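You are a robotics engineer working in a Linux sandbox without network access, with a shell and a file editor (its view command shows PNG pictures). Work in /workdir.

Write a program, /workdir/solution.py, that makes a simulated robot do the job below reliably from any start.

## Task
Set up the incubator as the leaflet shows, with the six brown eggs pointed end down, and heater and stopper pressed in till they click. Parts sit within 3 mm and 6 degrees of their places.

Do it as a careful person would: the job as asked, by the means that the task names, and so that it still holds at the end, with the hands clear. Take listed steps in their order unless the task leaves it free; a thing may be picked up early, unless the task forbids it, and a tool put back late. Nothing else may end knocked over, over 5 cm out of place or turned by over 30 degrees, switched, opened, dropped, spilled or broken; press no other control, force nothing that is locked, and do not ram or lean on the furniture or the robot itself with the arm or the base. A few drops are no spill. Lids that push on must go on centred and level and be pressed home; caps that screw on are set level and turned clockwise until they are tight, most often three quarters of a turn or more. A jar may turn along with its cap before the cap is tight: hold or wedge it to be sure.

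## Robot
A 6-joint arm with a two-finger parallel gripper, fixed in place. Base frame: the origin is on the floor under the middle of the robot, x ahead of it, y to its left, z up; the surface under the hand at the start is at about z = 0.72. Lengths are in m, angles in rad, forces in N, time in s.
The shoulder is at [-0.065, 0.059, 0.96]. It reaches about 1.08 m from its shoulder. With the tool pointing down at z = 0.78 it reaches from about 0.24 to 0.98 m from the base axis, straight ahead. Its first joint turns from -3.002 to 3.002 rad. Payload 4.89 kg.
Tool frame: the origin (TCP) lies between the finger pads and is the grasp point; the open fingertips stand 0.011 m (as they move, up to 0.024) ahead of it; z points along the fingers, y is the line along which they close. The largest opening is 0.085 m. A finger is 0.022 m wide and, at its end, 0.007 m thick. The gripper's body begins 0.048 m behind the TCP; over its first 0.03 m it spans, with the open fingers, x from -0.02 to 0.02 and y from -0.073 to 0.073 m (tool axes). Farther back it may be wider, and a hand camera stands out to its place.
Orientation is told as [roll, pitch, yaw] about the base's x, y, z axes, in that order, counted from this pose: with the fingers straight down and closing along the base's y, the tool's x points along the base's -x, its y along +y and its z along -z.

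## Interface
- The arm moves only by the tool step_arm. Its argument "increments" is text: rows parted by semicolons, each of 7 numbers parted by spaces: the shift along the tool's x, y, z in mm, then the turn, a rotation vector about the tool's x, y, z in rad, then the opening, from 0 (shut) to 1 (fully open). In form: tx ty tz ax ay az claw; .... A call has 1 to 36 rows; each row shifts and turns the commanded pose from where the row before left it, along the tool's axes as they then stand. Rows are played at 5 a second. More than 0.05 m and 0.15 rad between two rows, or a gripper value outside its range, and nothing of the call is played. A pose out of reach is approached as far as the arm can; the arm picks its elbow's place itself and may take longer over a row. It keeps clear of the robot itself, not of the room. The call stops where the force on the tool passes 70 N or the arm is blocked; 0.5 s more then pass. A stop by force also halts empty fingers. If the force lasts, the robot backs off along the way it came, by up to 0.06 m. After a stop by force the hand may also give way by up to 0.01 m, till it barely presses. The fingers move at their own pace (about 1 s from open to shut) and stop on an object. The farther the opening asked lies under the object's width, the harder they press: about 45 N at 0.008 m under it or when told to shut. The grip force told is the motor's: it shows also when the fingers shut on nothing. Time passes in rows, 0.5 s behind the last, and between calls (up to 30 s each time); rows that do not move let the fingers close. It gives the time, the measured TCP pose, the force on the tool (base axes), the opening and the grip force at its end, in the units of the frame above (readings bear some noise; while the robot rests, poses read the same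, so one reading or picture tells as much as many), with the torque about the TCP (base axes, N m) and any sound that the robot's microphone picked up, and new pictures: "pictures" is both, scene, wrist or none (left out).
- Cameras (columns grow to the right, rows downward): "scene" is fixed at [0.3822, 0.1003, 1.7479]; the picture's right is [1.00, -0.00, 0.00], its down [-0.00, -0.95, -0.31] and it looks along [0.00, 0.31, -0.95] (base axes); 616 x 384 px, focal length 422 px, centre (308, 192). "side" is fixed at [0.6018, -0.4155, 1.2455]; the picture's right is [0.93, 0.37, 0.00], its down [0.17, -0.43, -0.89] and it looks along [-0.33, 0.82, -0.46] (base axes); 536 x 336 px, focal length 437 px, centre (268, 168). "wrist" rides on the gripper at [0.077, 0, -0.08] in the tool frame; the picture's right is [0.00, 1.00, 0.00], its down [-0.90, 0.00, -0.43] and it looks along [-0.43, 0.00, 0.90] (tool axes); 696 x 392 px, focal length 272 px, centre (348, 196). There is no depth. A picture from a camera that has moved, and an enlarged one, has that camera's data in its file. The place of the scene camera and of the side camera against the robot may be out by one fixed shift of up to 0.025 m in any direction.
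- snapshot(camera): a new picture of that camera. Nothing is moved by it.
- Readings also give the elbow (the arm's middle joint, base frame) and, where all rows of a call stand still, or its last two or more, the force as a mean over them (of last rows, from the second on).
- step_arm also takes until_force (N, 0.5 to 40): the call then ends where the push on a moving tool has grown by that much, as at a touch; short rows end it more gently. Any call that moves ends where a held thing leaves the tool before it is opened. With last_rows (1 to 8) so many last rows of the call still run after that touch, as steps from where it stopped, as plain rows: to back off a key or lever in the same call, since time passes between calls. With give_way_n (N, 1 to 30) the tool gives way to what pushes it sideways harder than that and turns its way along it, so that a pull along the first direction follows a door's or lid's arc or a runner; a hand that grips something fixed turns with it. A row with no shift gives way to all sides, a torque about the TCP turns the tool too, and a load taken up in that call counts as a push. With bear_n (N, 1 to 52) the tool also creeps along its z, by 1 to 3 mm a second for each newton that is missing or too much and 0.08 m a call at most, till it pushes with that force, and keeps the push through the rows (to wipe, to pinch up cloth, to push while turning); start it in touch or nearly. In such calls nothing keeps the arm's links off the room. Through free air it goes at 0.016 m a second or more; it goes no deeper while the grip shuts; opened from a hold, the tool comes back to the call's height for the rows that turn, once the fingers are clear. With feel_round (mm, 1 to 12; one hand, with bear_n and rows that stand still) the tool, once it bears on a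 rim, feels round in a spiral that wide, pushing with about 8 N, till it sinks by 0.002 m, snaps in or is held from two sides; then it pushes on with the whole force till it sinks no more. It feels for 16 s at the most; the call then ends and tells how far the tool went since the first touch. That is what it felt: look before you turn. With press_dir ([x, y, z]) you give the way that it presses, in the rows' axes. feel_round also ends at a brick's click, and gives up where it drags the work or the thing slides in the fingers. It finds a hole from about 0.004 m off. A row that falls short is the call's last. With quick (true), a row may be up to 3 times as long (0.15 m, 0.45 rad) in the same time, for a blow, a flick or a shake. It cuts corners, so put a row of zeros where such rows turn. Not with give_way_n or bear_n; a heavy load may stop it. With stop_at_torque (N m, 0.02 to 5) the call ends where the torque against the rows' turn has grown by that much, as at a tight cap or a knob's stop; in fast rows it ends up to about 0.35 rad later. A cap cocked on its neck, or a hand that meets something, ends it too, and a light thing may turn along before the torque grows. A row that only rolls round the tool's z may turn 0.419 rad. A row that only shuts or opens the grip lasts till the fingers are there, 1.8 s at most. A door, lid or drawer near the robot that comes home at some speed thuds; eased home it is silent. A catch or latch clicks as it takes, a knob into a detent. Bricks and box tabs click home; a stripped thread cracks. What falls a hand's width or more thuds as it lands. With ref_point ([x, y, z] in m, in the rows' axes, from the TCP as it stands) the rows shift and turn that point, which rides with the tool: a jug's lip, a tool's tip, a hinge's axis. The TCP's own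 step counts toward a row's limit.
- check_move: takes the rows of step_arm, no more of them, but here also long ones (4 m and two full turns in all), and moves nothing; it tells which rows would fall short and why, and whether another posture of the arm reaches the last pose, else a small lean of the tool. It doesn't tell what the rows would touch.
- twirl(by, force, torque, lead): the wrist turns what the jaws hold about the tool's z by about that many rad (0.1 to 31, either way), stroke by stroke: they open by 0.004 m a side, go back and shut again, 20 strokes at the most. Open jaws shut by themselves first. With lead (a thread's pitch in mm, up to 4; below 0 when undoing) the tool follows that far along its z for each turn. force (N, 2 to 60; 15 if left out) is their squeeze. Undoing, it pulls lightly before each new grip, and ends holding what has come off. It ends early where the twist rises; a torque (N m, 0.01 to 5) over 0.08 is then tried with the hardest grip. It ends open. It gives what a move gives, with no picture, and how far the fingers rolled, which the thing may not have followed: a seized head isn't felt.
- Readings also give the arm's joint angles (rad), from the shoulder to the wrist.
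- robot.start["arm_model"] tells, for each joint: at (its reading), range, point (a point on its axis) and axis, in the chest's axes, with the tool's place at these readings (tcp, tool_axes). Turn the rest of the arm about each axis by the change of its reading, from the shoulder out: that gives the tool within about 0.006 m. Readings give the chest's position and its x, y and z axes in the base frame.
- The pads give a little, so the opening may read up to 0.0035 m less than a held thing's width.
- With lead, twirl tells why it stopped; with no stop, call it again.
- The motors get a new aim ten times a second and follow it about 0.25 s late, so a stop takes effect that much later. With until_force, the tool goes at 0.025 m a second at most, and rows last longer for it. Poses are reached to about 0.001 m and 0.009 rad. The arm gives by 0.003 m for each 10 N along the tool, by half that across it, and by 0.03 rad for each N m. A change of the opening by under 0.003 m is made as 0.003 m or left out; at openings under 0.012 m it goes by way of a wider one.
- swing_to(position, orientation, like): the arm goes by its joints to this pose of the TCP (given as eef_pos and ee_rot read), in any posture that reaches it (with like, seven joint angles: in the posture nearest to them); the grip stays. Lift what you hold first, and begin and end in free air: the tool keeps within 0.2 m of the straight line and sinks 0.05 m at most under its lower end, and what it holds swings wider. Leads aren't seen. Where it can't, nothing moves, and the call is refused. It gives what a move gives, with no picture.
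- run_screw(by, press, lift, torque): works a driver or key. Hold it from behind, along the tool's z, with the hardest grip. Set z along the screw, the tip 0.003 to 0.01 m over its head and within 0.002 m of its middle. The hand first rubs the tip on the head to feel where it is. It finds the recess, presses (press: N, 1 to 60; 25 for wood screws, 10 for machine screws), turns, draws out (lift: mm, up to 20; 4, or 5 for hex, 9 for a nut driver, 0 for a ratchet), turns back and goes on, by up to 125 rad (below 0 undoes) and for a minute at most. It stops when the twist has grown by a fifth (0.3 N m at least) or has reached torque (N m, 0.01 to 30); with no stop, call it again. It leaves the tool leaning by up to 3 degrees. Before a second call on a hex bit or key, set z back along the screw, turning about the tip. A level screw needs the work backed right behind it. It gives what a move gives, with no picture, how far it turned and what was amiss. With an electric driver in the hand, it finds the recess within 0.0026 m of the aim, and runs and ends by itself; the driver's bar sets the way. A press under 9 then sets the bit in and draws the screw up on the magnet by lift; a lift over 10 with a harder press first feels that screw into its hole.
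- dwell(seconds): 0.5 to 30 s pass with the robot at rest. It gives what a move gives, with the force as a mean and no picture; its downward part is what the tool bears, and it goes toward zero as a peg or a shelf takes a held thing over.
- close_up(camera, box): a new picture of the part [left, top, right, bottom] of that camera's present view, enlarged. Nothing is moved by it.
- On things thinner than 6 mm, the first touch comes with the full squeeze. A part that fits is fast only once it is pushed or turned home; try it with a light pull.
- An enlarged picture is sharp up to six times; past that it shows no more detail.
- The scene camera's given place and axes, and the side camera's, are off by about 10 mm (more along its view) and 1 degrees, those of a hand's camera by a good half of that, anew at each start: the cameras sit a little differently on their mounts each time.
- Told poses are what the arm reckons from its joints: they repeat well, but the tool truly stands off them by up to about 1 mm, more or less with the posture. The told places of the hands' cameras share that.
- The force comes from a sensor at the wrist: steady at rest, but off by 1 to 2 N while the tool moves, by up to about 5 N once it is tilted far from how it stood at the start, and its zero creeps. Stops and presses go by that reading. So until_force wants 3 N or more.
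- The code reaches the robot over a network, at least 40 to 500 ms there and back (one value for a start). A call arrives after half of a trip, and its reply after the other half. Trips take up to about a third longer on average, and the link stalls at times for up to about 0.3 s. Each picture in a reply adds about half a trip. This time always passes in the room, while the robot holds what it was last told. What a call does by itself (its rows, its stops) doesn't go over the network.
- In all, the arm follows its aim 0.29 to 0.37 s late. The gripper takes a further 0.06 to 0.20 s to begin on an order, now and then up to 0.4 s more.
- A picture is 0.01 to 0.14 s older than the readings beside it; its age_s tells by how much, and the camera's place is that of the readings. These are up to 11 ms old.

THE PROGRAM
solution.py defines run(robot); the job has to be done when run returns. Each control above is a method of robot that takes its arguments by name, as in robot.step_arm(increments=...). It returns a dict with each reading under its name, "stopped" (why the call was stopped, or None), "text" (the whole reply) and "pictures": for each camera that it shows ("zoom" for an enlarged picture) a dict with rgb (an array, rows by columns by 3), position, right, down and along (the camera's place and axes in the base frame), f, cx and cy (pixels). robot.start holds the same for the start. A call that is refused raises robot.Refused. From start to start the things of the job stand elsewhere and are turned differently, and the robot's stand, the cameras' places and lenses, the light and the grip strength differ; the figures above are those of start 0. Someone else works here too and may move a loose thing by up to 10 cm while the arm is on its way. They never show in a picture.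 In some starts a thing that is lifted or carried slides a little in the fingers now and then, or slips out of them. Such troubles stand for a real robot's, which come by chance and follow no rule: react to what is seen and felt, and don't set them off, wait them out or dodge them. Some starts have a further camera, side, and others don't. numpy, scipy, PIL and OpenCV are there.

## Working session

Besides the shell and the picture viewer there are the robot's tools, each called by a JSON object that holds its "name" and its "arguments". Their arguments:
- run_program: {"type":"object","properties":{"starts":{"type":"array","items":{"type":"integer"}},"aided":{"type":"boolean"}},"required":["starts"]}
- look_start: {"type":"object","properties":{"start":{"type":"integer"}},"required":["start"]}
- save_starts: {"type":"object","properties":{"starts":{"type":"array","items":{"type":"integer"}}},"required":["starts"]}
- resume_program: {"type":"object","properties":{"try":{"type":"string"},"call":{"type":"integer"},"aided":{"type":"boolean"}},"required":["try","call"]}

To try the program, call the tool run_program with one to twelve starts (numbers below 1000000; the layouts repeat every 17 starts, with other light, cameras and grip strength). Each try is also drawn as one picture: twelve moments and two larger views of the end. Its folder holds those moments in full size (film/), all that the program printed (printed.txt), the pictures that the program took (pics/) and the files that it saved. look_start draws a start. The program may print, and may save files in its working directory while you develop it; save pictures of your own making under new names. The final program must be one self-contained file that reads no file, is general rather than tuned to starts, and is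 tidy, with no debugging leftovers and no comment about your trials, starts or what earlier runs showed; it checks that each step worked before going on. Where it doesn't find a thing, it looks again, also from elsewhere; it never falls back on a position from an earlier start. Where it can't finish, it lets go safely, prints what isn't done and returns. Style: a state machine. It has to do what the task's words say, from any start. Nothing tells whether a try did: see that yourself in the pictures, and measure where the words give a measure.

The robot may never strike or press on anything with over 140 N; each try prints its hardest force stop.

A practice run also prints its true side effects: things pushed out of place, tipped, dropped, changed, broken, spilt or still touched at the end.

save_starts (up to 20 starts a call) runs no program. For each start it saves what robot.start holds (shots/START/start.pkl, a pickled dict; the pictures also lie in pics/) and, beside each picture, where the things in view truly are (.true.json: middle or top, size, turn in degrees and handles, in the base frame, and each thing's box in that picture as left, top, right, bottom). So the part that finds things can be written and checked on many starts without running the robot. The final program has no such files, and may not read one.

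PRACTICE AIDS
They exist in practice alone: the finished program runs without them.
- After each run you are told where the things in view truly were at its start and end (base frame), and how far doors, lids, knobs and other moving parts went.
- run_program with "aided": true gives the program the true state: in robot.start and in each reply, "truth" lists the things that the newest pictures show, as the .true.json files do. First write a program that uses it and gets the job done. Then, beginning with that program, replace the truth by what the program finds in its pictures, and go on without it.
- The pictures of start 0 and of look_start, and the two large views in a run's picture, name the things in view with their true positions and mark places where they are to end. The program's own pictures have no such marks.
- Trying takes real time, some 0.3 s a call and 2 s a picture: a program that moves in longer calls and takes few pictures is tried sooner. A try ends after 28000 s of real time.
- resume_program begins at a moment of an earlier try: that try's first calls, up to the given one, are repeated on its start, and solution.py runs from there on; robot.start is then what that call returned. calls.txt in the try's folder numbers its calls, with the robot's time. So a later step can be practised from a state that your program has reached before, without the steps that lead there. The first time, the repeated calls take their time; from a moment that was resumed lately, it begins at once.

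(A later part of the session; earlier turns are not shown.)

```bash
cd /workdir && cat src/4_vision.py src/5_search.py
```

```text
# ---------------------------------------------------------------------------- pictures

class View:
    """One picture.  Its camera stands at frame @ mount; hand lists the bodies that ride with it."""

    def __init__(self, picture, frame, mount=np.eye(4), hand=()):
        self.rgb = np.asarray(picture["rgb"], np.float32)
        self.smooth = cv2.GaussianBlur(self.rgb, (0, 0), 0.9)
        self.size = np.array(self.rgb.shape[1::-1])
        self.focal = picture["f"]
        self.centre = np.array([picture["cx"], picture["cy"]]) - 0.5
        self.frame, self.camera, self.hand = frame, frame @ mount, hand

    @property
    def eye(self):
        return place(self.camera)

    def project(self, points):
        local = (points - self.eye) @ self.camera[:3, :3]
        return self.centre + self.focal * local[..., :2] / np.maximum(local[..., 2:], 1.0)

    def scale(self, point):
        """Pixels for each mm at this point."""
        return self.focal / max(1.0, np.dot(point - self.eye, self.camera[:3, 2]))

    def shows(self, pixels, margin=2):
        return ((pixels > margin) & (pixels < self.size - 1 - margin)).all(-1)

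    def sample(self, image, pixels):
        pixels = pixels.astype(np.float32)
        return cv2.remap(image, pixels[..., 0], pixels[..., 1], cv2.INTER_LINEAR, borderMode=cv2.BORDER_REPLICATE)


def told_frame(picture):
    axes = np.array([picture["right"], picture["down"], picture["along"]]).T
    return pose(1000 * np.array(picture["position"]), Rotation.from_matrix(axes).as_matrix())


class Eye:
    """The camera on the hand.  Its mount is counted from the TCP, along the camera's told axes."""

    def __init__(self, robot, hand):
        self.robot, self.hand = robot, hand
        self.lens = robot.start["pictures"]["wrist"]
        told = told_frame(self.lens)
        self.axes = pose(rotation=(inv(hand.pose) @ told)[:3, :3])
        self.mount = pose((place(told) - place(hand.pose)) @ told[:3, :3])

    @property
    def on_tool(self):
        return self.axes @ self.mount

    def view(self, picture):
        frame = pose(place(self.hand.pose), told_frame(picture)[:3, :3])
        return View(picture, frame, self.mount, [(gripper(round(self.hand.opening)), self.hand.pose)])

    def snapshot(self):
        return self.view(self.robot.snapshot(camera="wrist")["pictures"]["wrist"])

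    def close_up(self, points):
        """An enlarged picture that just holds these points."""
        size = np.array(np.shape(self.lens["rgb"])[1::-1])
        local = apply(inv(self.hand.pose @ self.on_tool), points)
        pixels = np.clip(size / 2 + self.lens["f"] * local[:, :2] / np.maximum(local[:, 2:], 1.0), 0, size)
        half = size / 2 * np.clip((np.ptp(pixels, axis=0) / size).max(), 1 / 6, 0.99)
        middle = np.clip((pixels.min(0) + pixels.max(0)) / 2, half, size - half)
        box = [int(value) for value in (*(middle - half), *(middle + half))]
        return self.view(self.robot.close_up(camera="wrist", box=box)["pictures"]["zoom"])

    def looking_at(self, point, distance, heading, slant=0.0, lean=0.0):
        """The tool's pose, leaning forward by lean, from which the camera sees a point slant from the vertical."""
        rotation = turn(z=heading) @ turn(y=-lean) @ DOWN
        ray = np.array([sin(slant) * cos(heading), sin(slant) * sin(heading), -cos(slant)])
        return pose(point - distance * ray - apply(rotation, place(self.on_tool))) @ rotation


# ------------------------------------------------------------------------ edge fitting

def in_sight(points, eye, own, others):
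    """Which points the eye sees past their own body and other bodies, each a (solid, pose) pair."""
    rays = unit(eye - points)
    clear = np.ones(len(points), bool)
    for (solid, at), margin in [(body, -0.4) for body in own] + [(body, 1.0) for body in others]:
        start, way = apply(inv(at), points), rays @ at[:3, :3]
        along = np.maximum(((solid.middle - start) * way).sum(1), 0)
        near = np.flatnonzero(clear & (norm(start + along[:, None] * way - solid.middle, axis=1) < solid.radius + 2))
        run = np.maximum(along[near] - solid.radius - 2, 1.5)
        for _ in range(24):
            if not len(near):
                break
            distance = solid.distance(start[near] + run[:, None] * way[near])
            clear[near[distance < margin]] = False
            run = run + np.maximum(distance, 1.5)
            alive = (distance >= margin) & (run < along[near] + solid.radius)
            near, run = near[alive], run[alive]
    return clear


class Trace:
    """A part's visible edge points in one view, and the edges of the picture that go with them."""

    def __init__(self, part, at, view, others):
        self.view = view
        curves = part.edges(apply(inv(at), view.eye))
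        points = np.vstack([curve for curve, _ in curves])
        tangents = np.vstack([np.gradient(curve, axis=0) for curve, _ in curves])
        senses = np.vstack([np.broadcast_to(sense, curve.shape) for curve, sense in curves])
        world = apply(at, points)
        keep = view.shows(view.project(world))
        own = [(part.solid, at)] if part.hides_itself else []
        keep[keep] = in_sight(world[keep], view.eye, own, [*others, *view.hand])
        self.share_seen = keep.mean()
        self.points, self.tangents, self.senses = points[keep], tangents[keep], senses[keep]
        self.scale = view.scale(apply(at, part.solid.middle))

    def strengths(self, at, span):
        """The strength of fitting edges along each point's normal, up to span pixels either way."""
        self.pixels = self.view.project(apply(at, self.points))
        along = unit(self.view.project(apply(at, self.points + 0.01 * self.tangents)) - self.pixels)
        self.normals = np.c_[along[:, 1], -along[:, 0]]
        offsets = np.arange(-span - 8, span + 9)
        across = self.pixels[:, None] + offsets[:, None] * self.normals[:, None]
        sideways = along[:, None] * np.clip(0.5 * self.scale, 0.8, 3)
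        colours = sum(self.view.sample(self.view.smooth, across + side * sideways) for side in (-1, 0, 1)) / 3
        slope = colours[:, 2:] - colours[:, :-2]
        change, shading = slope[:, 6:-6], (slope[:, :-12] + slope[:, 12:]) / 2
        strength = np.minimum(norm(change, axis=2), 1.5 * norm(change - shading, axis=2)) / (colours[:, 7:-7].mean(2) + 40)
        return np.where((change * self.senses[:, None]).sum(2) < 0, 0, strength), offsets[7:-7]

    def slide(self, at, reach):
        """The shift in pixels, of up to reach mm, that lays the whole outline best on edges."""
        span = int(np.ceil(reach * self.scale))
        strength, offsets = self.strengths(at, int(1.42 * span) + 1)
        strength = cv2.blur(np.sqrt(np.clip(strength - 0.02, 0, 0.2)).astype(np.float32), (3, 1))
        steps = np.linspace(-span, span, min(2 * span + 1, 41))
        shifts = np.stack(np.meshgrid(steps, steps), -1).reshape(-1, 2)
        columns = np.rint(self.normals @ shifts.T - offsets[0]).astype(int)
        score = np.take_along_axis(strength, columns, 1).mean(0)
        return shifts[np.argmax(score * (1 - 0.1 * (shifts ** 2).sum(1) / span ** 2))]

    def match(self, at, reach, slide=np.zeros(2)):
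        """Pair each point with the most likely edge within reach mm."""
        spread = max(1.5, reach * self.scale)
        strength, offsets = self.strengths(at, int(np.ceil(spread + norm(slide))))
        before, middle, after = strength[:, :-2], strength[:, 1:-1], strength[:, 2:]
        miss = (offsets[1:-1] - (self.normals @ slide)[:, None]) / spread
        peaks = (middle >= after) & (middle > before) & (middle > 0.03) & (np.abs(miss) <= 1.3)
        score = peaks * np.sqrt(middle) * np.exp(-miss ** 2)
        rows, best = np.arange(len(score)), score.argmax(1)
        a, b, c = before[rows, best], middle[rows, best], after[rows, best]
        offset = offsets[1:-1][best] + np.clip(0.5 * (a - c) / np.minimum(a - 2 * b + c, -1e-9), -0.5, 0.5)
        self.targets = self.pixels + offset[:, None] * self.normals
        self.weights = peaks[rows, best] * np.minimum(1, b / 0.1)

    def misses(self, world):
        """How far the points lie off their edges, in mm, and the gradient of that."""
        view, axes = self.view, self.view.camera[:3, :3]
        local = (world - view.eye) @ axes
        miss = ((view.project(world) - self.targets) * self.normals).sum(1)
        slope = np.c_[self.normals, -(self.normals * local[:, :2]).sum(1) / local[:, 2]] * view.focal / local[:, 2:]
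        return miss / self.scale, slope @ axes.T / self.scale


@dataclass
class Fit:
    """A measured pose, the share of the part's visible edges that bear it out, and the share that was visible."""
    at: np.ndarray
    support: float = 0.0
    seen: float = 0.0
    mount: np.ndarray = None


def leeway(shifts, turns, axes=np.eye(3)):
    """The weights of a belief that a pose is out by about so much along and about some axes."""
    return block_diag(*[axes @ np.diag(np.square(1 / spreads)) @ axes.T
                        for spreads in (np.array(shifts, float), np.radians(turns))])


FAIR_SUPPORT, GOOD_SUPPORT = 0.42, 0.55
STANDING_STILL = leeway((2, 2, 0.2), (0.02, 0.02, 0.5))
ROCKING = leeway((2, 2, 0.2), (1.5, 1.5, 1.5))
RESTING = leeway((6, 6, 2), (0.02, 0.02, 8))
LEANING = leeway((6, 6, 3), (6, 6, 8))


def fit_edges(part, guess, views, belief, reach=4.0, others=(), mount=None):
    """Refine a part's pose on the edges that lie within reach of it in some views.

    With mount, the mount of the hand's camera is refined along with it.  Each view is
    also let shift a little, as the arm stands slightly off its told poses.
    """
    belief = block_diag(belief, np.eye(3 * len(views)) / 0.25 ** 2)
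    if mount is not None:
        belief = block_diag(belief, leeway((10, 10, 10), (2, 2, 2)))
        for view in views:
            view.camera = view.frame @ mount
    state, at = np.zeros(len(belief)), guess
    pivot = apply(guess, part.solid.middle)
    for stage, window in enumerate((max(1.0, 0.35 * reach), max(1.0, 0.2 * reach), 0.8, 0.5, 0.4)):
        drifts = state[6:6 + 3 * len(views)].reshape(-1, 3)
        if stage in (0, 1, 3):
            traces = [Trace(part, at, view, others) for view in views]
        live = [(k, trace) for k, trace in enumerate(traces) if len(trace.points) >= 8]
        if not live:
            return Fit(guess, mount=mount)
        for k, trace in live:
            drifted = pose(drifts[k]) @ at
            trace.match(drifted, window, trace.slide(drifted, reach) if stage == 0 else np.zeros(2))
        for softness in ((8, 3, 1, 0.5) if stage == 0 else (0.6, 0.3, 0.3)):
            normal, gradient = belief.copy(), belief @ state
            for k, trace in live:
                world = apply(at, trace.points)
                miss, slope = trace.misses(world + state[6 + 3 * k:9 + 3 * k])
                rows = np.zeros((len(world), len(state)))
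                rows[:, :3] = rows[:, 6 + 3 * k:9 + 3 * k] = slope
                rows[:, 3:6] = np.cross(world - pivot - state[:3], slope)
                if mount is not None:
                    axes = trace.view.camera[:3, :3]
                    rows[:, -6:] = -np.c_[slope @ axes, np.cross(world - trace.view.eye, slope) @ axes]
                soft = max(softness * window, 0.5 / trace.scale)
                weight = trace.weights / (1 + (miss / soft) ** 2) / (0.2 ** 2 + trace.scale ** -2 / 2)
                normal += rows.T @ (rows * weight[:, None])
                gradient += rows.T @ (miss * weight)
            state = state - np.linalg.solve(normal, gradient)
            at = pose(pivot + state[:3]) @ turn(*np.degrees(state[3:6])) @ pose(-pivot) @ guess
            if mount is not None:
                refined = mount @ pose(state[-6:-3]) @ turn(*np.degrees(state[-3:]))
                for view in views:
                    view.camera = view.frame @ refined
    hits = []
    for k, trace in live:
        miss, _ = trace.misses(apply(at, trace.points) + state[6 + 3 * k:9 + 3 * k])
        hits.append((trace.weights > 0) & (np.abs(miss) < max(0.35, 0.8 / trace.scale)))
    return Fit(at, np.concatenate(hits).mean(), np.mean([trace.share_seen for trace in traces]),
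               None if mount is None else refined)


def best_of(fits):
    return max(fits, key=lambda fit: fit.support)


OPEN_TURNS = {BASE: range(0, 360, 6), CARRIER: range(0, 60, 10), SHAFT: (0, 20, 40), BOARD: (0, 180)}


def variants(part, guess):
    """The poses that a footprint leaves open."""
    if tilt(guess) < 45:
        return [guess @ turn(z=angle) for angle in OPEN_TURNS.get(part, (0,))]
    middle = pose(apply(guess, part.solid.middle))
    return [guess, guess @ shift(z=-7), guess @ shift(z=7), middle @ turn(z=180) @ inv(middle) @ guess]


def rested(part, at):
    """The pose turned about its middle into the nearest way of resting."""
    rest = min(part.rests, key=lambda rest: abs(tilt(rest) - tilt(at)))
    heading = bearing(at[:3, 2]) - bearing(rest[:3, 2])
    middle = pose(apply(at, part.solid.middle))
    return middle @ swing(at[:3, 2], (turn(z=heading) @ rest)[:3, 2]) @ inv(middle) @ at


def settle(part, guesses, views, reach, others=(), leaning=()):
    """The best fit of a part that rests as in one of the guesses or, if that is clearly better, that leans."""
    fit = best_of(fit_edges(part, guess, views, RESTING, reach, others) for guess in guesses)
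    fit = best_of([fit, fit_edges(part, fit.at, views, RESTING, reach / 2, others)])
    if leaning and fit.support < 0.93:
        other = best_of(fit_edges(part, guess, views, LEANING, reach, others) for guess in (fit.at, *leaning))
        other = best_of([other, fit_edges(part, other.at, views, LEANING, reach / 2, others)])
        if other.support > fit.support + 0.08:
            return other
    return fit


# -------------------------------------------------------------- finding parts by colour

def ramp(value, zero, one):
    return np.clip((value - zero) / (one - zero), 0, 1)


def shades(view):
    """Redness, blueness and brightness of each pixel, on a log scale."""
    red, green, blue = np.moveaxis(np.log(view.smooth + 4), 2, 0)
    return np.dstack([red - green, blue - green, green])


def tint(view, colour, wood):
    """How much each pixel is of a colour, from 0 to 1, judged against the bench's wood."""
    red, blue, light = np.moveaxis(shades(view) - np.float32(wood), 2, 0)
    yellow = ramp(-blue - 1.5 * red, 0.14, 0.24)
    bluish = ramp(blue - red, 0.7, 0.95)
    grey = ramp(blue - red, 0.1, 0.28) * (1 - bluish)
    wooden = np.float32(np.hypot(red, blue / 1.5) < 0.09)
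    if colour == "pale":
        usual = cv2.GaussianBlur(light * wooden, (0, 0), 25) / (cv2.GaussianBlur(wooden, (0, 0), 25) + 1e-6)
        return NEUTRAL + wooden * np.clip(2.5 * (light - usual), -0.6, 0.6)
    return {"wood": wooden, "yellow": yellow, "blue": bluish, "grey": grey,
            "brown": ramp(red, 0.06, 0.11) * ramp(-blue, 0.05, 0.11) * ramp(red, 0.38, 0.3) * (1 - yellow),
            "white": grey * ramp(light, -0.55, -0.25),
            "black": ramp(light, -0.45, -0.75) * (1 - bluish) * (1 - yellow)}[colour]


def silhouette(size, outlines):
    """The union of the convex hulls of some sets of pixels."""
    mask = np.zeros(size[::-1], np.uint8)
    for pixels in outlines:
        cv2.fillConvexPoly(mask, cv2.convexHull(np.rint(8 * np.clip(pixels, -3000, 3000)).astype(np.int32)), 1, shift=3)
    return mask


def grown(mask, pixels):
    size = 2 * int(round(pixels)) + 1
    return cv2.dilate(mask, cv2.getStructuringElement(cv2.MORPH_ELLIPSE, (size, size)))


def cover(view, bodies):
    """Which pixels of a view these bodies take up."""
    hulls = [apply(at, hull) for solid, at in bodies for hull in solid.hulls]
    ahead = [hull[(hull - view.eye) @ view.camera[:3, 2] > 5] for hull in hulls]
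    return silhouette(view.size, [view.project(hull) for hull in ahead if len(hull)])


NEUTRAL = 0.25
FAINTEST_MATCH = 0.2


class Chart:
    """Views laid onto level planes over a patch of the bench, to find parts by their footprints."""
    PITCH = 1.5

    def __init__(self, views, frame, xs, ys, wood):
        self.views, self.frame, self.wood = views, frame, wood
        self.grid = np.stack(np.meshgrid(np.arange(*xs, self.PITCH), np.arange(*ys, self.PITCH), [0]), -1)[:, :, 0]
        self.free = [1 - grown(cover(view, view.hand), 4) for view in views]
        self.tints = {}

    def claim(self, thing, margin=2.5):
        """Leave out of further searches what this thing covers."""
        for view, free in zip(self.views, self.free):
            free &= 1 - grown(cover(view, [thing.body]), margin * min(4, view.scale(thing.middle)))

    def layer(self, colour, level):
        if colour not in self.tints:
            self.tints[colour] = [tint(view, colour, self.wood) for view in self.views]
        points = apply(self.frame @ shift(z=level), self.grid)
        total, weights = 1e-3 * NEUTRAL, 1e-3
        for view, free, image in zip(self.views, self.free, self.tints[colour]):
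            pixels = view.project(points)
            weight = view.shows(pixels) * view.sample(free, pixels) * unit(view.eye - points)[..., 2] ** 12
            total, weights = total + weight * view.sample(image, pixels), weights + weight
        return np.float32(total / weights)

    def stencil(self, part, rest):
        """Weights that add up a footprint's inner border and take off its surroundings."""
        hulls = [apply(rest, hull)[:, :2] / self.PITCH for hull in part.solid.hulls]
        border = np.clip(part.solid.radius / 5, 5, 14) / self.PITCH
        half = int(np.abs(np.vstack(hulls)).max() + border + 2)
        mask = silhouette((2 * half + 1,) * 2, [hull + half for hull in hulls])
        inside, around = mask & grown(1 - mask, part.border / self.PITCH), grown(mask, border) - mask
        return np.float32(inside / inside.sum() - around / around.sum())

    def scores(self, part, rest):
        """For each cell, how well the resting part fits there, and its pose about that cell."""
        middle = apply(rest, part.solid.middle)
        layer = self.layer(part.colour, part.level or middle[2]) - NEUTRAL
        span = (-30, 30) if part is LEAFLET else (0, 360 if tilt(rest) > 20 else 180 if part.period == 180 else 1)
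        headings = np.arange(*span, np.clip(350 / part.solid.radius, 3, 15))
        poses = np.array([turn(z=heading) @ shift(-middle[0], -middle[1]) @ rest for heading in headings])
        best, which = np.full(layer.shape, -1, np.float32), np.zeros(layer.shape, int)
        for index, at in enumerate(poses):
            score = cv2.filter2D(layer, -1, self.stencil(part, at), borderType=cv2.BORDER_CONSTANT)
            which[score > best] = index
            best = np.maximum(best, score)
        return best, lambda cell: self.frame @ pose(self.grid[cell]) @ poses[which[cell]]

    def candidates(self, part, allowed=True):
        """Likely spots, the best first: a score, and a guess for each way that the part may rest."""
        maps = [self.scores(part, rest) for rest in part.rests]
        top = np.max([scores for scores, _ in maps], axis=0) * allowed
        while top.max() > FAINTEST_MATCH:
            distance = norm(self.grid - self.grid.reshape(-1, 3)[top.argmax()], axis=2)
            cells = [np.unravel_index((scores - (distance > 6)).argmax(), top.shape) for scores, _ in maps]
            yield top.max(), [guess(cell) for cell, (_, guess) in zip(cells, maps)]
            top[distance < part.solid.radius] = 0


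def needle_bearing(view, dial):
    """The heading of the needle on a thermometer that stands at this pose."""
    spots = np.stack(np.meshgrid(*[np.arange(-11, 11.1, 0.2)] * 2, [72.0]), -1).reshape(-1, 3)
    spots = apply(dial, spots[norm(spots[:, :2], axis=1) < 11])
    green = view.sample(view.smooth, view.project(spots)[None])[0, :, 1]
    dark = spots[green < 0.7 * np.median(green), :2] - apply(dial, 72 * UP)[:2]
    if len(dark) < 30:
        return None
    line = np.linalg.svd(dark - dark.mean(0), full_matrices=False)[2][0]
    return bearing(line * np.sign(line @ dark.mean(0)))
```

```bash
cd /workdir && cat src/6_bench.py src/7_planner.py
```

```text
# ----------------------------------------------------------------- what stands where

TABLE_HEIGHT = 720.0
USUAL_WOOD = (0.16, -0.39, 5.0)
WORK_AREA = ((-560, 430), (-300, 370))      # round the incubator base, in its own axes
SEARCH_ORDER = (LEAFLET, CARRIER, DOME, HOOP, HEATER, POT, STOPPER, EGG, THERMOMETER, BOARD, STAND, SHAFT)


class Bench:
    """The table and the things on it."""

    def __init__(self, base):
        self.base = Thing(BASE, base, seated=True)
        self.things = [self.base]
        self.frame = pose(place(base)) @ turn(z=yaw(base))
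        self.wood = USUAL_WOOD
        self.outline = None

    def of_kind(self, part, seated):
        return [thing for thing in self.things if thing.part is part and thing.seated == seated]

    def host(self, step):
        return self.of_kind(step.host, seated=True)[0]

    def free_seats(self, step):
        """The free seats, in the host's frame, that keep the host best in balance."""
        taken = [apply(inv(self.host(step).at), place(thing.at)) for thing in self.of_kind(step.part, seated=True)]
        free = [seat for seat in step.seats if all(norm(place(seat) - spot) > 15 for spot in taken)]
        imbalances = [norm(sum(taken, place(seat))[:2]) for seat in free]
        return [seat for seat, imbalance in zip(free, imbalances) if imbalance < min(imbalances) + 20]

    def bodies(self, *but):
        return [thing.body for thing in self.things if thing not in but]

    def gaps(self, points, *but):
        """How far the points stay from the table and from each thing near them."""
        gaps = [points[:, 2].min() - self.frame[2, 3]]
        for solid, at in self.bodies(*but):
            local = (points - place(at)) @ at[:3, :3]
            near = local[((local - solid.middle) ** 2).sum(1) < (solid.radius + 40) ** 2]
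            if len(near):
                gaps.append(solid.distance(near).min())
        return np.array(gaps)

    def room(self, points, *but):
        """How far each point lies from the nearest thing."""
        return np.min([solid.distance(apply(inv(at), points)) for solid, at in self.bodies(*but)], axis=0)

    def inset(self, point):
        """How far a point lies inside the table's edge."""
        return cv2.pointPolygonTest(self.outline, tuple(map(float, apply(inv(self.frame), point)[:2])), True)

    def carry_along(self, host, at):
        """Give a thing a new pose, along with all that sits in it."""
        change, host.at = at @ inv(host.at), at
        for thing in self.things:
            if thing.host is host:
                self.carry_along(thing, change @ thing.at)

    def track(self, thing, view, *but):
        """Bring a seated thing's pose up to date; tell whether the view shows that it has gone."""
        belief, reach = (ROCKING, 6) if thing.part is CARRIER else (STANDING_STILL, 4)
        others = self.bodies(thing, *but)
        fit = fit_edges(thing.part, thing.at, [view], belief, reach, others)
        fit = best_of([fit, fit_edges(thing.part, fit.at, [view], belief, reach / 2, others)])
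        if fit.seen > 0.2 and fit.support > GOOD_SUPPORT:
            self.carry_along(thing, fit.at)
        return fit.seen > 0.25 and fit.support < 0.35

    def learn_table(self, views):
        """Take the wood's colour and the table's outline from views all over it."""
        chart = Chart(views, self.frame, *WORK_AREA, self.wood)
        points = apply(self.frame, chart.grid[::4, ::4].reshape(-1, 3))
        seen = np.vstack([view.sample(shades(view), view.project(points)[None])[0][view.shows(view.project(points))]
                          for view in views])
        for tolerance in (0.2, 0.08):
            self.wood = np.median(seen[norm((seen - self.wood)[:, :2], axis=1) < tolerance], axis=0)
        wooden = Chart(views, self.frame, *WORK_AREA, self.wood).layer("wood", 0) > 0.6
        _, labels, stats, _ = cv2.connectedComponentsWithStats(
            cv2.morphologyEx(np.uint8(wooden), cv2.MORPH_OPEN, np.ones((3, 3), np.uint8)))
        top = labels == 1 + stats[1:, cv2.CC_STAT_AREA].argmax()
        self.outline = cv2.convexHull(np.float32(chart.grid[top][:, :2]))

    def take_stock(self, views, held=None):
        """Find afresh all that is neither seated nor held."""
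        self.things = [thing for thing in self.things if thing.seated or thing is held]
        chart = Chart(views, self.frame, *WORK_AREA, self.wood)
        corners = (self.outline[:, 0] - chart.grid[0, 0, :2]) / Chart.PITCH
        on_table = grown(silhouette(chart.grid.shape[1::-1], [corners]), 25 / Chart.PITCH)
        for thing in self.things:
            if thing is not held:
                chart.claim(thing)
        for part in SEARCH_ORDER:
            wanted = part.count - sum(thing.part is part for thing in self.things)
            for thing in self._search(chart, part, wanted, on_table, held):
                self.things.append(thing)
                if part.colour != "pale":
                    chart.claim(thing)

    def _search(self, chart, part, wanted, allowed, held):
        finds = []
        for score, guesses in islice(chart.candidates(part, allowed), wanted + 3 if wanted else 0):
            starts = [start for guess in guesses for start in variants(part, guess)]
            fit = settle(part, starts, chart.views, 8, self.bodies(held), guesses[:part is HEATER])
            if fit.support > FAIR_SUPPORT or score > 0.6:
                finds.append((score + fit.support, Thing(part, fit.at if fit.support > FAIR_SUPPORT else guesses[0])))
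        things = []
        for _, thing in sorted(finds, key=lambda find: -find[0]):
            if all(norm(thing.middle - other.middle) > 0.9 * part.solid.radius for other in things):
                things.append(thing)
        return things[:wanted]

    def chart_round(self, view, point, half):
        return Chart([view], self.frame @ pose(apply(inv(self.frame), point) * (1, 1, 0)),
                     (-half, half), (-half, half), self.wood)

    def shows_stranger(self, view, point):
        """Whether something that is not accounted for stands near this point."""
        chart = self.chart_round(view, point, 75)
        for thing in self.things:
            if thing.part.colour != "pale":
                chart.claim(thing, margin=6)
        strange = np.max([chart.layer(colour, 15) for colour in ("yellow", "blue", "brown", "white")], axis=0) > 0.7
        strange = cv2.morphologyEx(np.uint8(strange), cv2.MORPH_OPEN, np.ones((7, 7), np.uint8))
        return sum(self.inset(spot) > 10 for spot in apply(chart.frame, chart.grid[strange > 0])) > 60

    def identify(self, thing, whole, close):
        """Fit a loose thing to a picture from above and its close-up, in each way that it may rest."""
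        part = thing.part
        guesses = [rested(part, thing.at)]
        if len(part.rests) > 1:
            chart = self.chart_round(whole, thing.middle, part.solid.radius + 30)
            near = norm(chart.grid, axis=2) < 15
            guesses += [guess for _, found in islice(chart.candidates(part, near), 1) for guess in found]
        starts = [start for guess in guesses for start in variants(part, guess)]
        return settle(part, starts, [close], 9, self.bodies(thing), [thing.at])

    def measure(self, thing, views):
        """Refine the pose of a thing that is known well."""
        return settle(thing.part, [rested(thing.part, thing.at)], views, 5, self.bodies(thing), [thing.at])


# ---------------------------------------------------------------------------- planning

STAND_OFF = 45.0            # from where the fingers go in to a part, and how far they draw back
HOVER = 35.0                # how far above its entry a part is looked at in the fingers
STEEPEST_TOOL = 62.0
LEAST_GAP = 0.7
TRAVEL_GAP = 24.0


@dataclass(frozen=True, eq=False)
class Hold:
    """A grip on a part, with the tool's pose in the part's frame and the opening before and after."""
    grip: Grip
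    side: float
    lean: float
    opening: int

    @property
    def tool(self):
        return self.grip.tool(self.side, self.lean)


class Load:
    """A part in the fingers, with its pose in the tool's frame."""

    def __init__(self, part, hold, held):
        self.part, self.insertions = part, 0
        pivot = pose(apply(held, (0, 0, hold.grip.height)))
        self.held = pivot @ swing((held @ hold.tool)[:3, 1], np.eye(3)[1]) @ inv(pivot) @ held

    def follow(self, view, tool):
        """Follow the part in a view of it; tell how far it has slid.

        One view tells little of depth, so the part is taken to have sunk straight down
        between the pads unless it has clearly done more than that.
        """
        at, corners = tool @ self.held, self.part.solid.corners
        across = unit(np.cross(tool[:3, 1], UP))
        axes = np.c_[across, tool[:3, 1], np.cross(across, tool[:3, 1])]
        sunk, free = (best_of(fit_edges(self.part, at, [view], leeway(*spreads, axes), reach) for reach in (2, 5, 10))
                      for spreads in (((0.01, 1, 5), (0.02, 0.02, 0.02)), ((3, 1, 5), (0.02, 6, 0.02))))
        apart = np.abs((apply(free.at, corners) - apply(sunk.at, corners)) @ across).max()
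        fit = free if apart > 2 and free.support > sunk.support + 0.08 else sunk
        if fit.support < FAIR_SUPPORT:
            return 0.0
        self.held = inv(tool) @ fit.at
        return norm(apply(fit.at, corners) - apply(at, corners), axis=1).max()


def backed(tool, distance=STAND_OFF):
    return tool @ shift(z=-distance)


def raised(at, height):
    return shift(z=height) @ at


class Planner:
    """Chooses holds, turns in the seat and routes that the arm can take and that keep clear of things."""
    BALL = unit(np.array(list(product((-1, 0, 1), repeat=3)), float)) * 62

    def __init__(self, arm, bench):
        self.arm, self.bench = arm, bench
        self.barred = []            # tool poses that have failed for the part in work

    def is_barred(self, tool):
        return any(norm(place(tool) - place(other)) < 8 and norm(turn_vector(inv(tool) @ other)) < 12
                   for other in self.barred)

    def hand_points(self, tool, opening):
        joints, _ = self.arm.posture(tool)
        return np.vstack([apply(tool, gripper_skin(round(opening))), (joints[:, None] + self.BALL).reshape(-1, 3)])

    def effort(self, tool, *nearby):
        """What it costs the arm to take this pose; it has to reach the nearby ones as well."""
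        lean, twist = self.arm.lean_and_twist(tool)
        strain = max(self.arm.posture(each)[1] for each in (tool, *nearby))
        if strain > 1 or norm(lean) > STEEPEST_TOOL:
            return np.inf
        return (norm(lean) / 25) ** 2 + 8 * strain ** 2 + ((twist - self.arm.heading(place(tool))) / 90) ** 2

    def crowding(self, tools, opening, *but):
        """What it costs to have the hand near things at these poses."""
        gaps = self.bench.gaps(np.vstack([self.hand_points(tool, opening) for tool in tools]), *but)
        return np.inf if gaps.min() < LEAST_GAP else (np.maximum(12 / (gaps + 1) - 0.9, 0) ** 2).sum()

    def holds(self, thing):
        """All holds on a thing that the arm can take, each with its effort."""
        up = thing.at[2, :3]
        level_side = bearing(up) if tilt(thing.at) > 3 else 0.0
        for rank, grip in enumerate(thing.part.grips):
            for side, lean in product(grip.sides or level_side + np.arange(0, 360, 15), grip.leans):
                tool = thing.at @ grip.tool(side, lean)
                if abs(tool[2, 1]) < sin(20) and tool[2, 2] < -cos(STEEPEST_TOOL):
                    effort = self.effort(tool, backed(tool), raised(tool, 60)) + 0.7 * rank + (lean < -15) * 3
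                    for margin, cost in ((7, 0), (4, 1.5)):
                        yield effort + cost, Hold(grip, side, lean, round(grip.width + 2 * margin))

    def best_hold(self, thing, onward):
        """The best hold on a thing; onward tells what it costs to put the thing down from a hold."""
        best, lowest, costs = None, np.inf, {}
        for effort, hold in sorted(self.holds(thing), key=lambda option: option[0]):
            if effort >= lowest:
                break
            tool, kind = thing.at @ hold.tool, (hold.grip, hold.lean)
            if self.is_barred(tool):
                continue
            if kind not in costs:
                costs[kind] = onward(hold)
            cost = effort + costs[kind]
            if cost < lowest:
                cost += self.crowding([tool, backed(tool, 15), backed(tool, 30)], hold.opening, thing)
            if cost < lowest and thing.part.solid.distance(apply(hold.tool, gripper_skin(hold.opening))).min() > 1:
                best, lowest = hold, cost
        return best

    def hold_for_seat(self, thing, step):
        return self.best_hold(thing, lambda hold: self.best_seat(thing, inv(hold.tool), hold.grip, step)[0])

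    def hold_for_turning(self, thing, step):
        """A hold in which a thing can be laid down so that a hold for its seat is to be had."""
        return self.best_hold(
            thing, lambda hold: np.inf if self.spare_place(thing, inv(hold.tool), hold.grip, step) is None else 0)

    def spare_spots(self, thing):
        """Free spots on the table, the handiest first."""
        spots = apply(self.bench.frame, [(x, y, 0) for x in range(*WORK_AREA[0], 20) for y in range(*WORK_AREA[1], 20)])
        room = np.minimum(self.bench.room(spots + 15 * UP, thing), [self.bench.inset(spot) for spot in spots])
        room = room - thing.part.solid.radius
        merit = np.minimum(room, 35) - 0.01 * norm(spots - thing.middle, axis=1) - ((norm(spots[:, :2], axis=1) - 620) / 55) ** 2
        merit[room < 3] = -np.inf
        while merit.max() > -np.inf:
            yield spots[merit.argmax()]
            merit[norm(spots - spots[merit.argmax()], axis=1) < 80] = -np.inf

    def spare_place(self, thing, held, grip, step=None):
        """Where to lay a held thing down; with a step, so that it can go from there to its seat."""
        part, options = thing.part, []
        level = 90 - bearing(held[1, :3])
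        for (rank, spot), rest, heading, twist in product(
                enumerate(islice(self.spare_spots(thing), 3)), part.rests, range(0, 360, 30), (level, level + 180)):
            middle = apply(rest, part.solid.middle)
            at = pose(spot) @ turn(z=heading) @ shift(-middle[0], -middle[1]) @ rest @ turn(z=twist)
            tool = at @ inv(held)
            options.append((self.effort(tool, backed(tool), raised(tool, 60)) + 2 * rank, at))
        was = thing.at
        try:
            for effort, thing.at in sorted(options, key=lambda option: option[0])[:24]:
                tool = thing.at @ inv(held)
                if (effort + self.crowding([tool, backed(tool, 20)], grip.width + 8, thing) < np.inf
                        and (step is None or self.hold_for_seat(thing, step))):
                    return thing.at
            return None
        finally:
            thing.at = was

    def best_seat(self, thing, held, grip, step):
        """The cost of the best seat for a thing that lies so in the tool's frame, and that seat in its host."""
        options = []
        for seat, twist in product(self.bench.free_seats(step), range(0, 360, int(thing.part.period) or 15)):
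            tool = self.bench.host(step).at @ seat @ turn(z=twist) @ inv(held)
            if not self.is_barred(tool):
                effort = self.effort(tool, backed(tool), raised(tool, step.depth + HOVER))
                options.append((effort, seat @ turn(z=twist), raised(tool, step.short)))
        best, lowest = None, np.inf
        for effort, seat, tool in sorted(options, key=lambda option: option[0]):
            if effort >= lowest:
                break
            cost = effort + self.crowding([tool, backed(tool, 20), raised(tool, 20)], grip.width + 8, thing)
            if cost < lowest:
                best, lowest = seat, cost
        return lowest, best

    def lowest_release(self, thing, goal, held, opening):
        """How far above its seat a thing has to stay for the hand to keep clear."""
        for height in np.arange(0, 30, 0.5):
            tool = raised(goal @ inv(held), height)
            if self.bench.gaps(self.hand_points(tool, opening), thing).min() > LEAST_GAP:
                return height
        return np.inf

    def from_above(self, point, opening, thing):
        """The best upright pose of the tool with its fingertips at a point on a thing."""
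        tools = [pose(point + tip_length(opening) * UP) @ turn(z=heading) @ DOWN for heading in range(0, 360, 15)]
        return min(tools, key=lambda tool: self.effort(tool) + self.crowding([tool], opening, thing))

    def gap(self, tool, opening, thing=None, held=None):
        points = self.hand_points(tool, opening)
        if thing is not None:
            points = np.vstack([points, apply(tool @ held, thing.part.solid.corners)])
        return self.bench.gaps(points, thing).min()

    def within_reach(self, tool, opening):
        """The nearest pose that is easy for the arm and well clear of things."""
        for _ in range(40):
            outward = unit((place(tool) - self.arm.shoulder) * (1, 1, 0))
            if self.arm.posture(tool)[1] > 0.8:
                tool = pose(outward * (-10 if norm(place(tool)[:2]) > 600 else 10)) @ tool
            elif self.gap(tool, opening) < TRAVEL_GAP:
                tool = raised(tool, 10)
            else:
                break
        return tool

    def route(self, start, goal, opening, thing=None, held=None):
        """Stops on the lowest way from start to goal that passes over all things."""
        def rise(tool):
            return next((height for height in range(0, 300, 10)
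                         if self.gap(raised(tool, height), opening, thing, held) > TRAVEL_GAP), 0)

        lift, drop = rise(start), rise(goal)
        lowest = max(min(start[2, 3] + lift, goal[2, 3] + drop), self.safe_level(start, goal, thing, held))
        for level in np.arange(lowest, lowest + 300, 15):
            first, last = raised(start, max(lift, level - start[2, 3])), raised(goal, max(drop, level - goal[2, 3]))
            if all(self.gap(tool, opening, thing, held) >= TRAVEL_GAP for tool in self.arm.line(first, last, 30, 20)):
                break
        return [first, last, goal]

    def safe_level(self, start, goal, thing, held):
        """The TCP's height over loose things near the way, which somebody may have pushed into it."""
        way = segment(place(start), place(goal), 12, 0)[:, :2]
        if norm(way[0] - way[-1]) < 60:
            return 0.0
        tops = [apply(other.at, other.part.solid.corners)[:, 2].max() for other in self.bench.things
                if other.part.grips and not other.seated and other is not thing
                and norm(way - other.middle[:2], axis=1).min() < other.part.solid.radius + 140]
        below = 25.0 if thing is None else start[2, 3] - apply(start @ held, thing.part.solid.corners)[:, 2].min()
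        return max(tops, default=0.0) + below + 10
```

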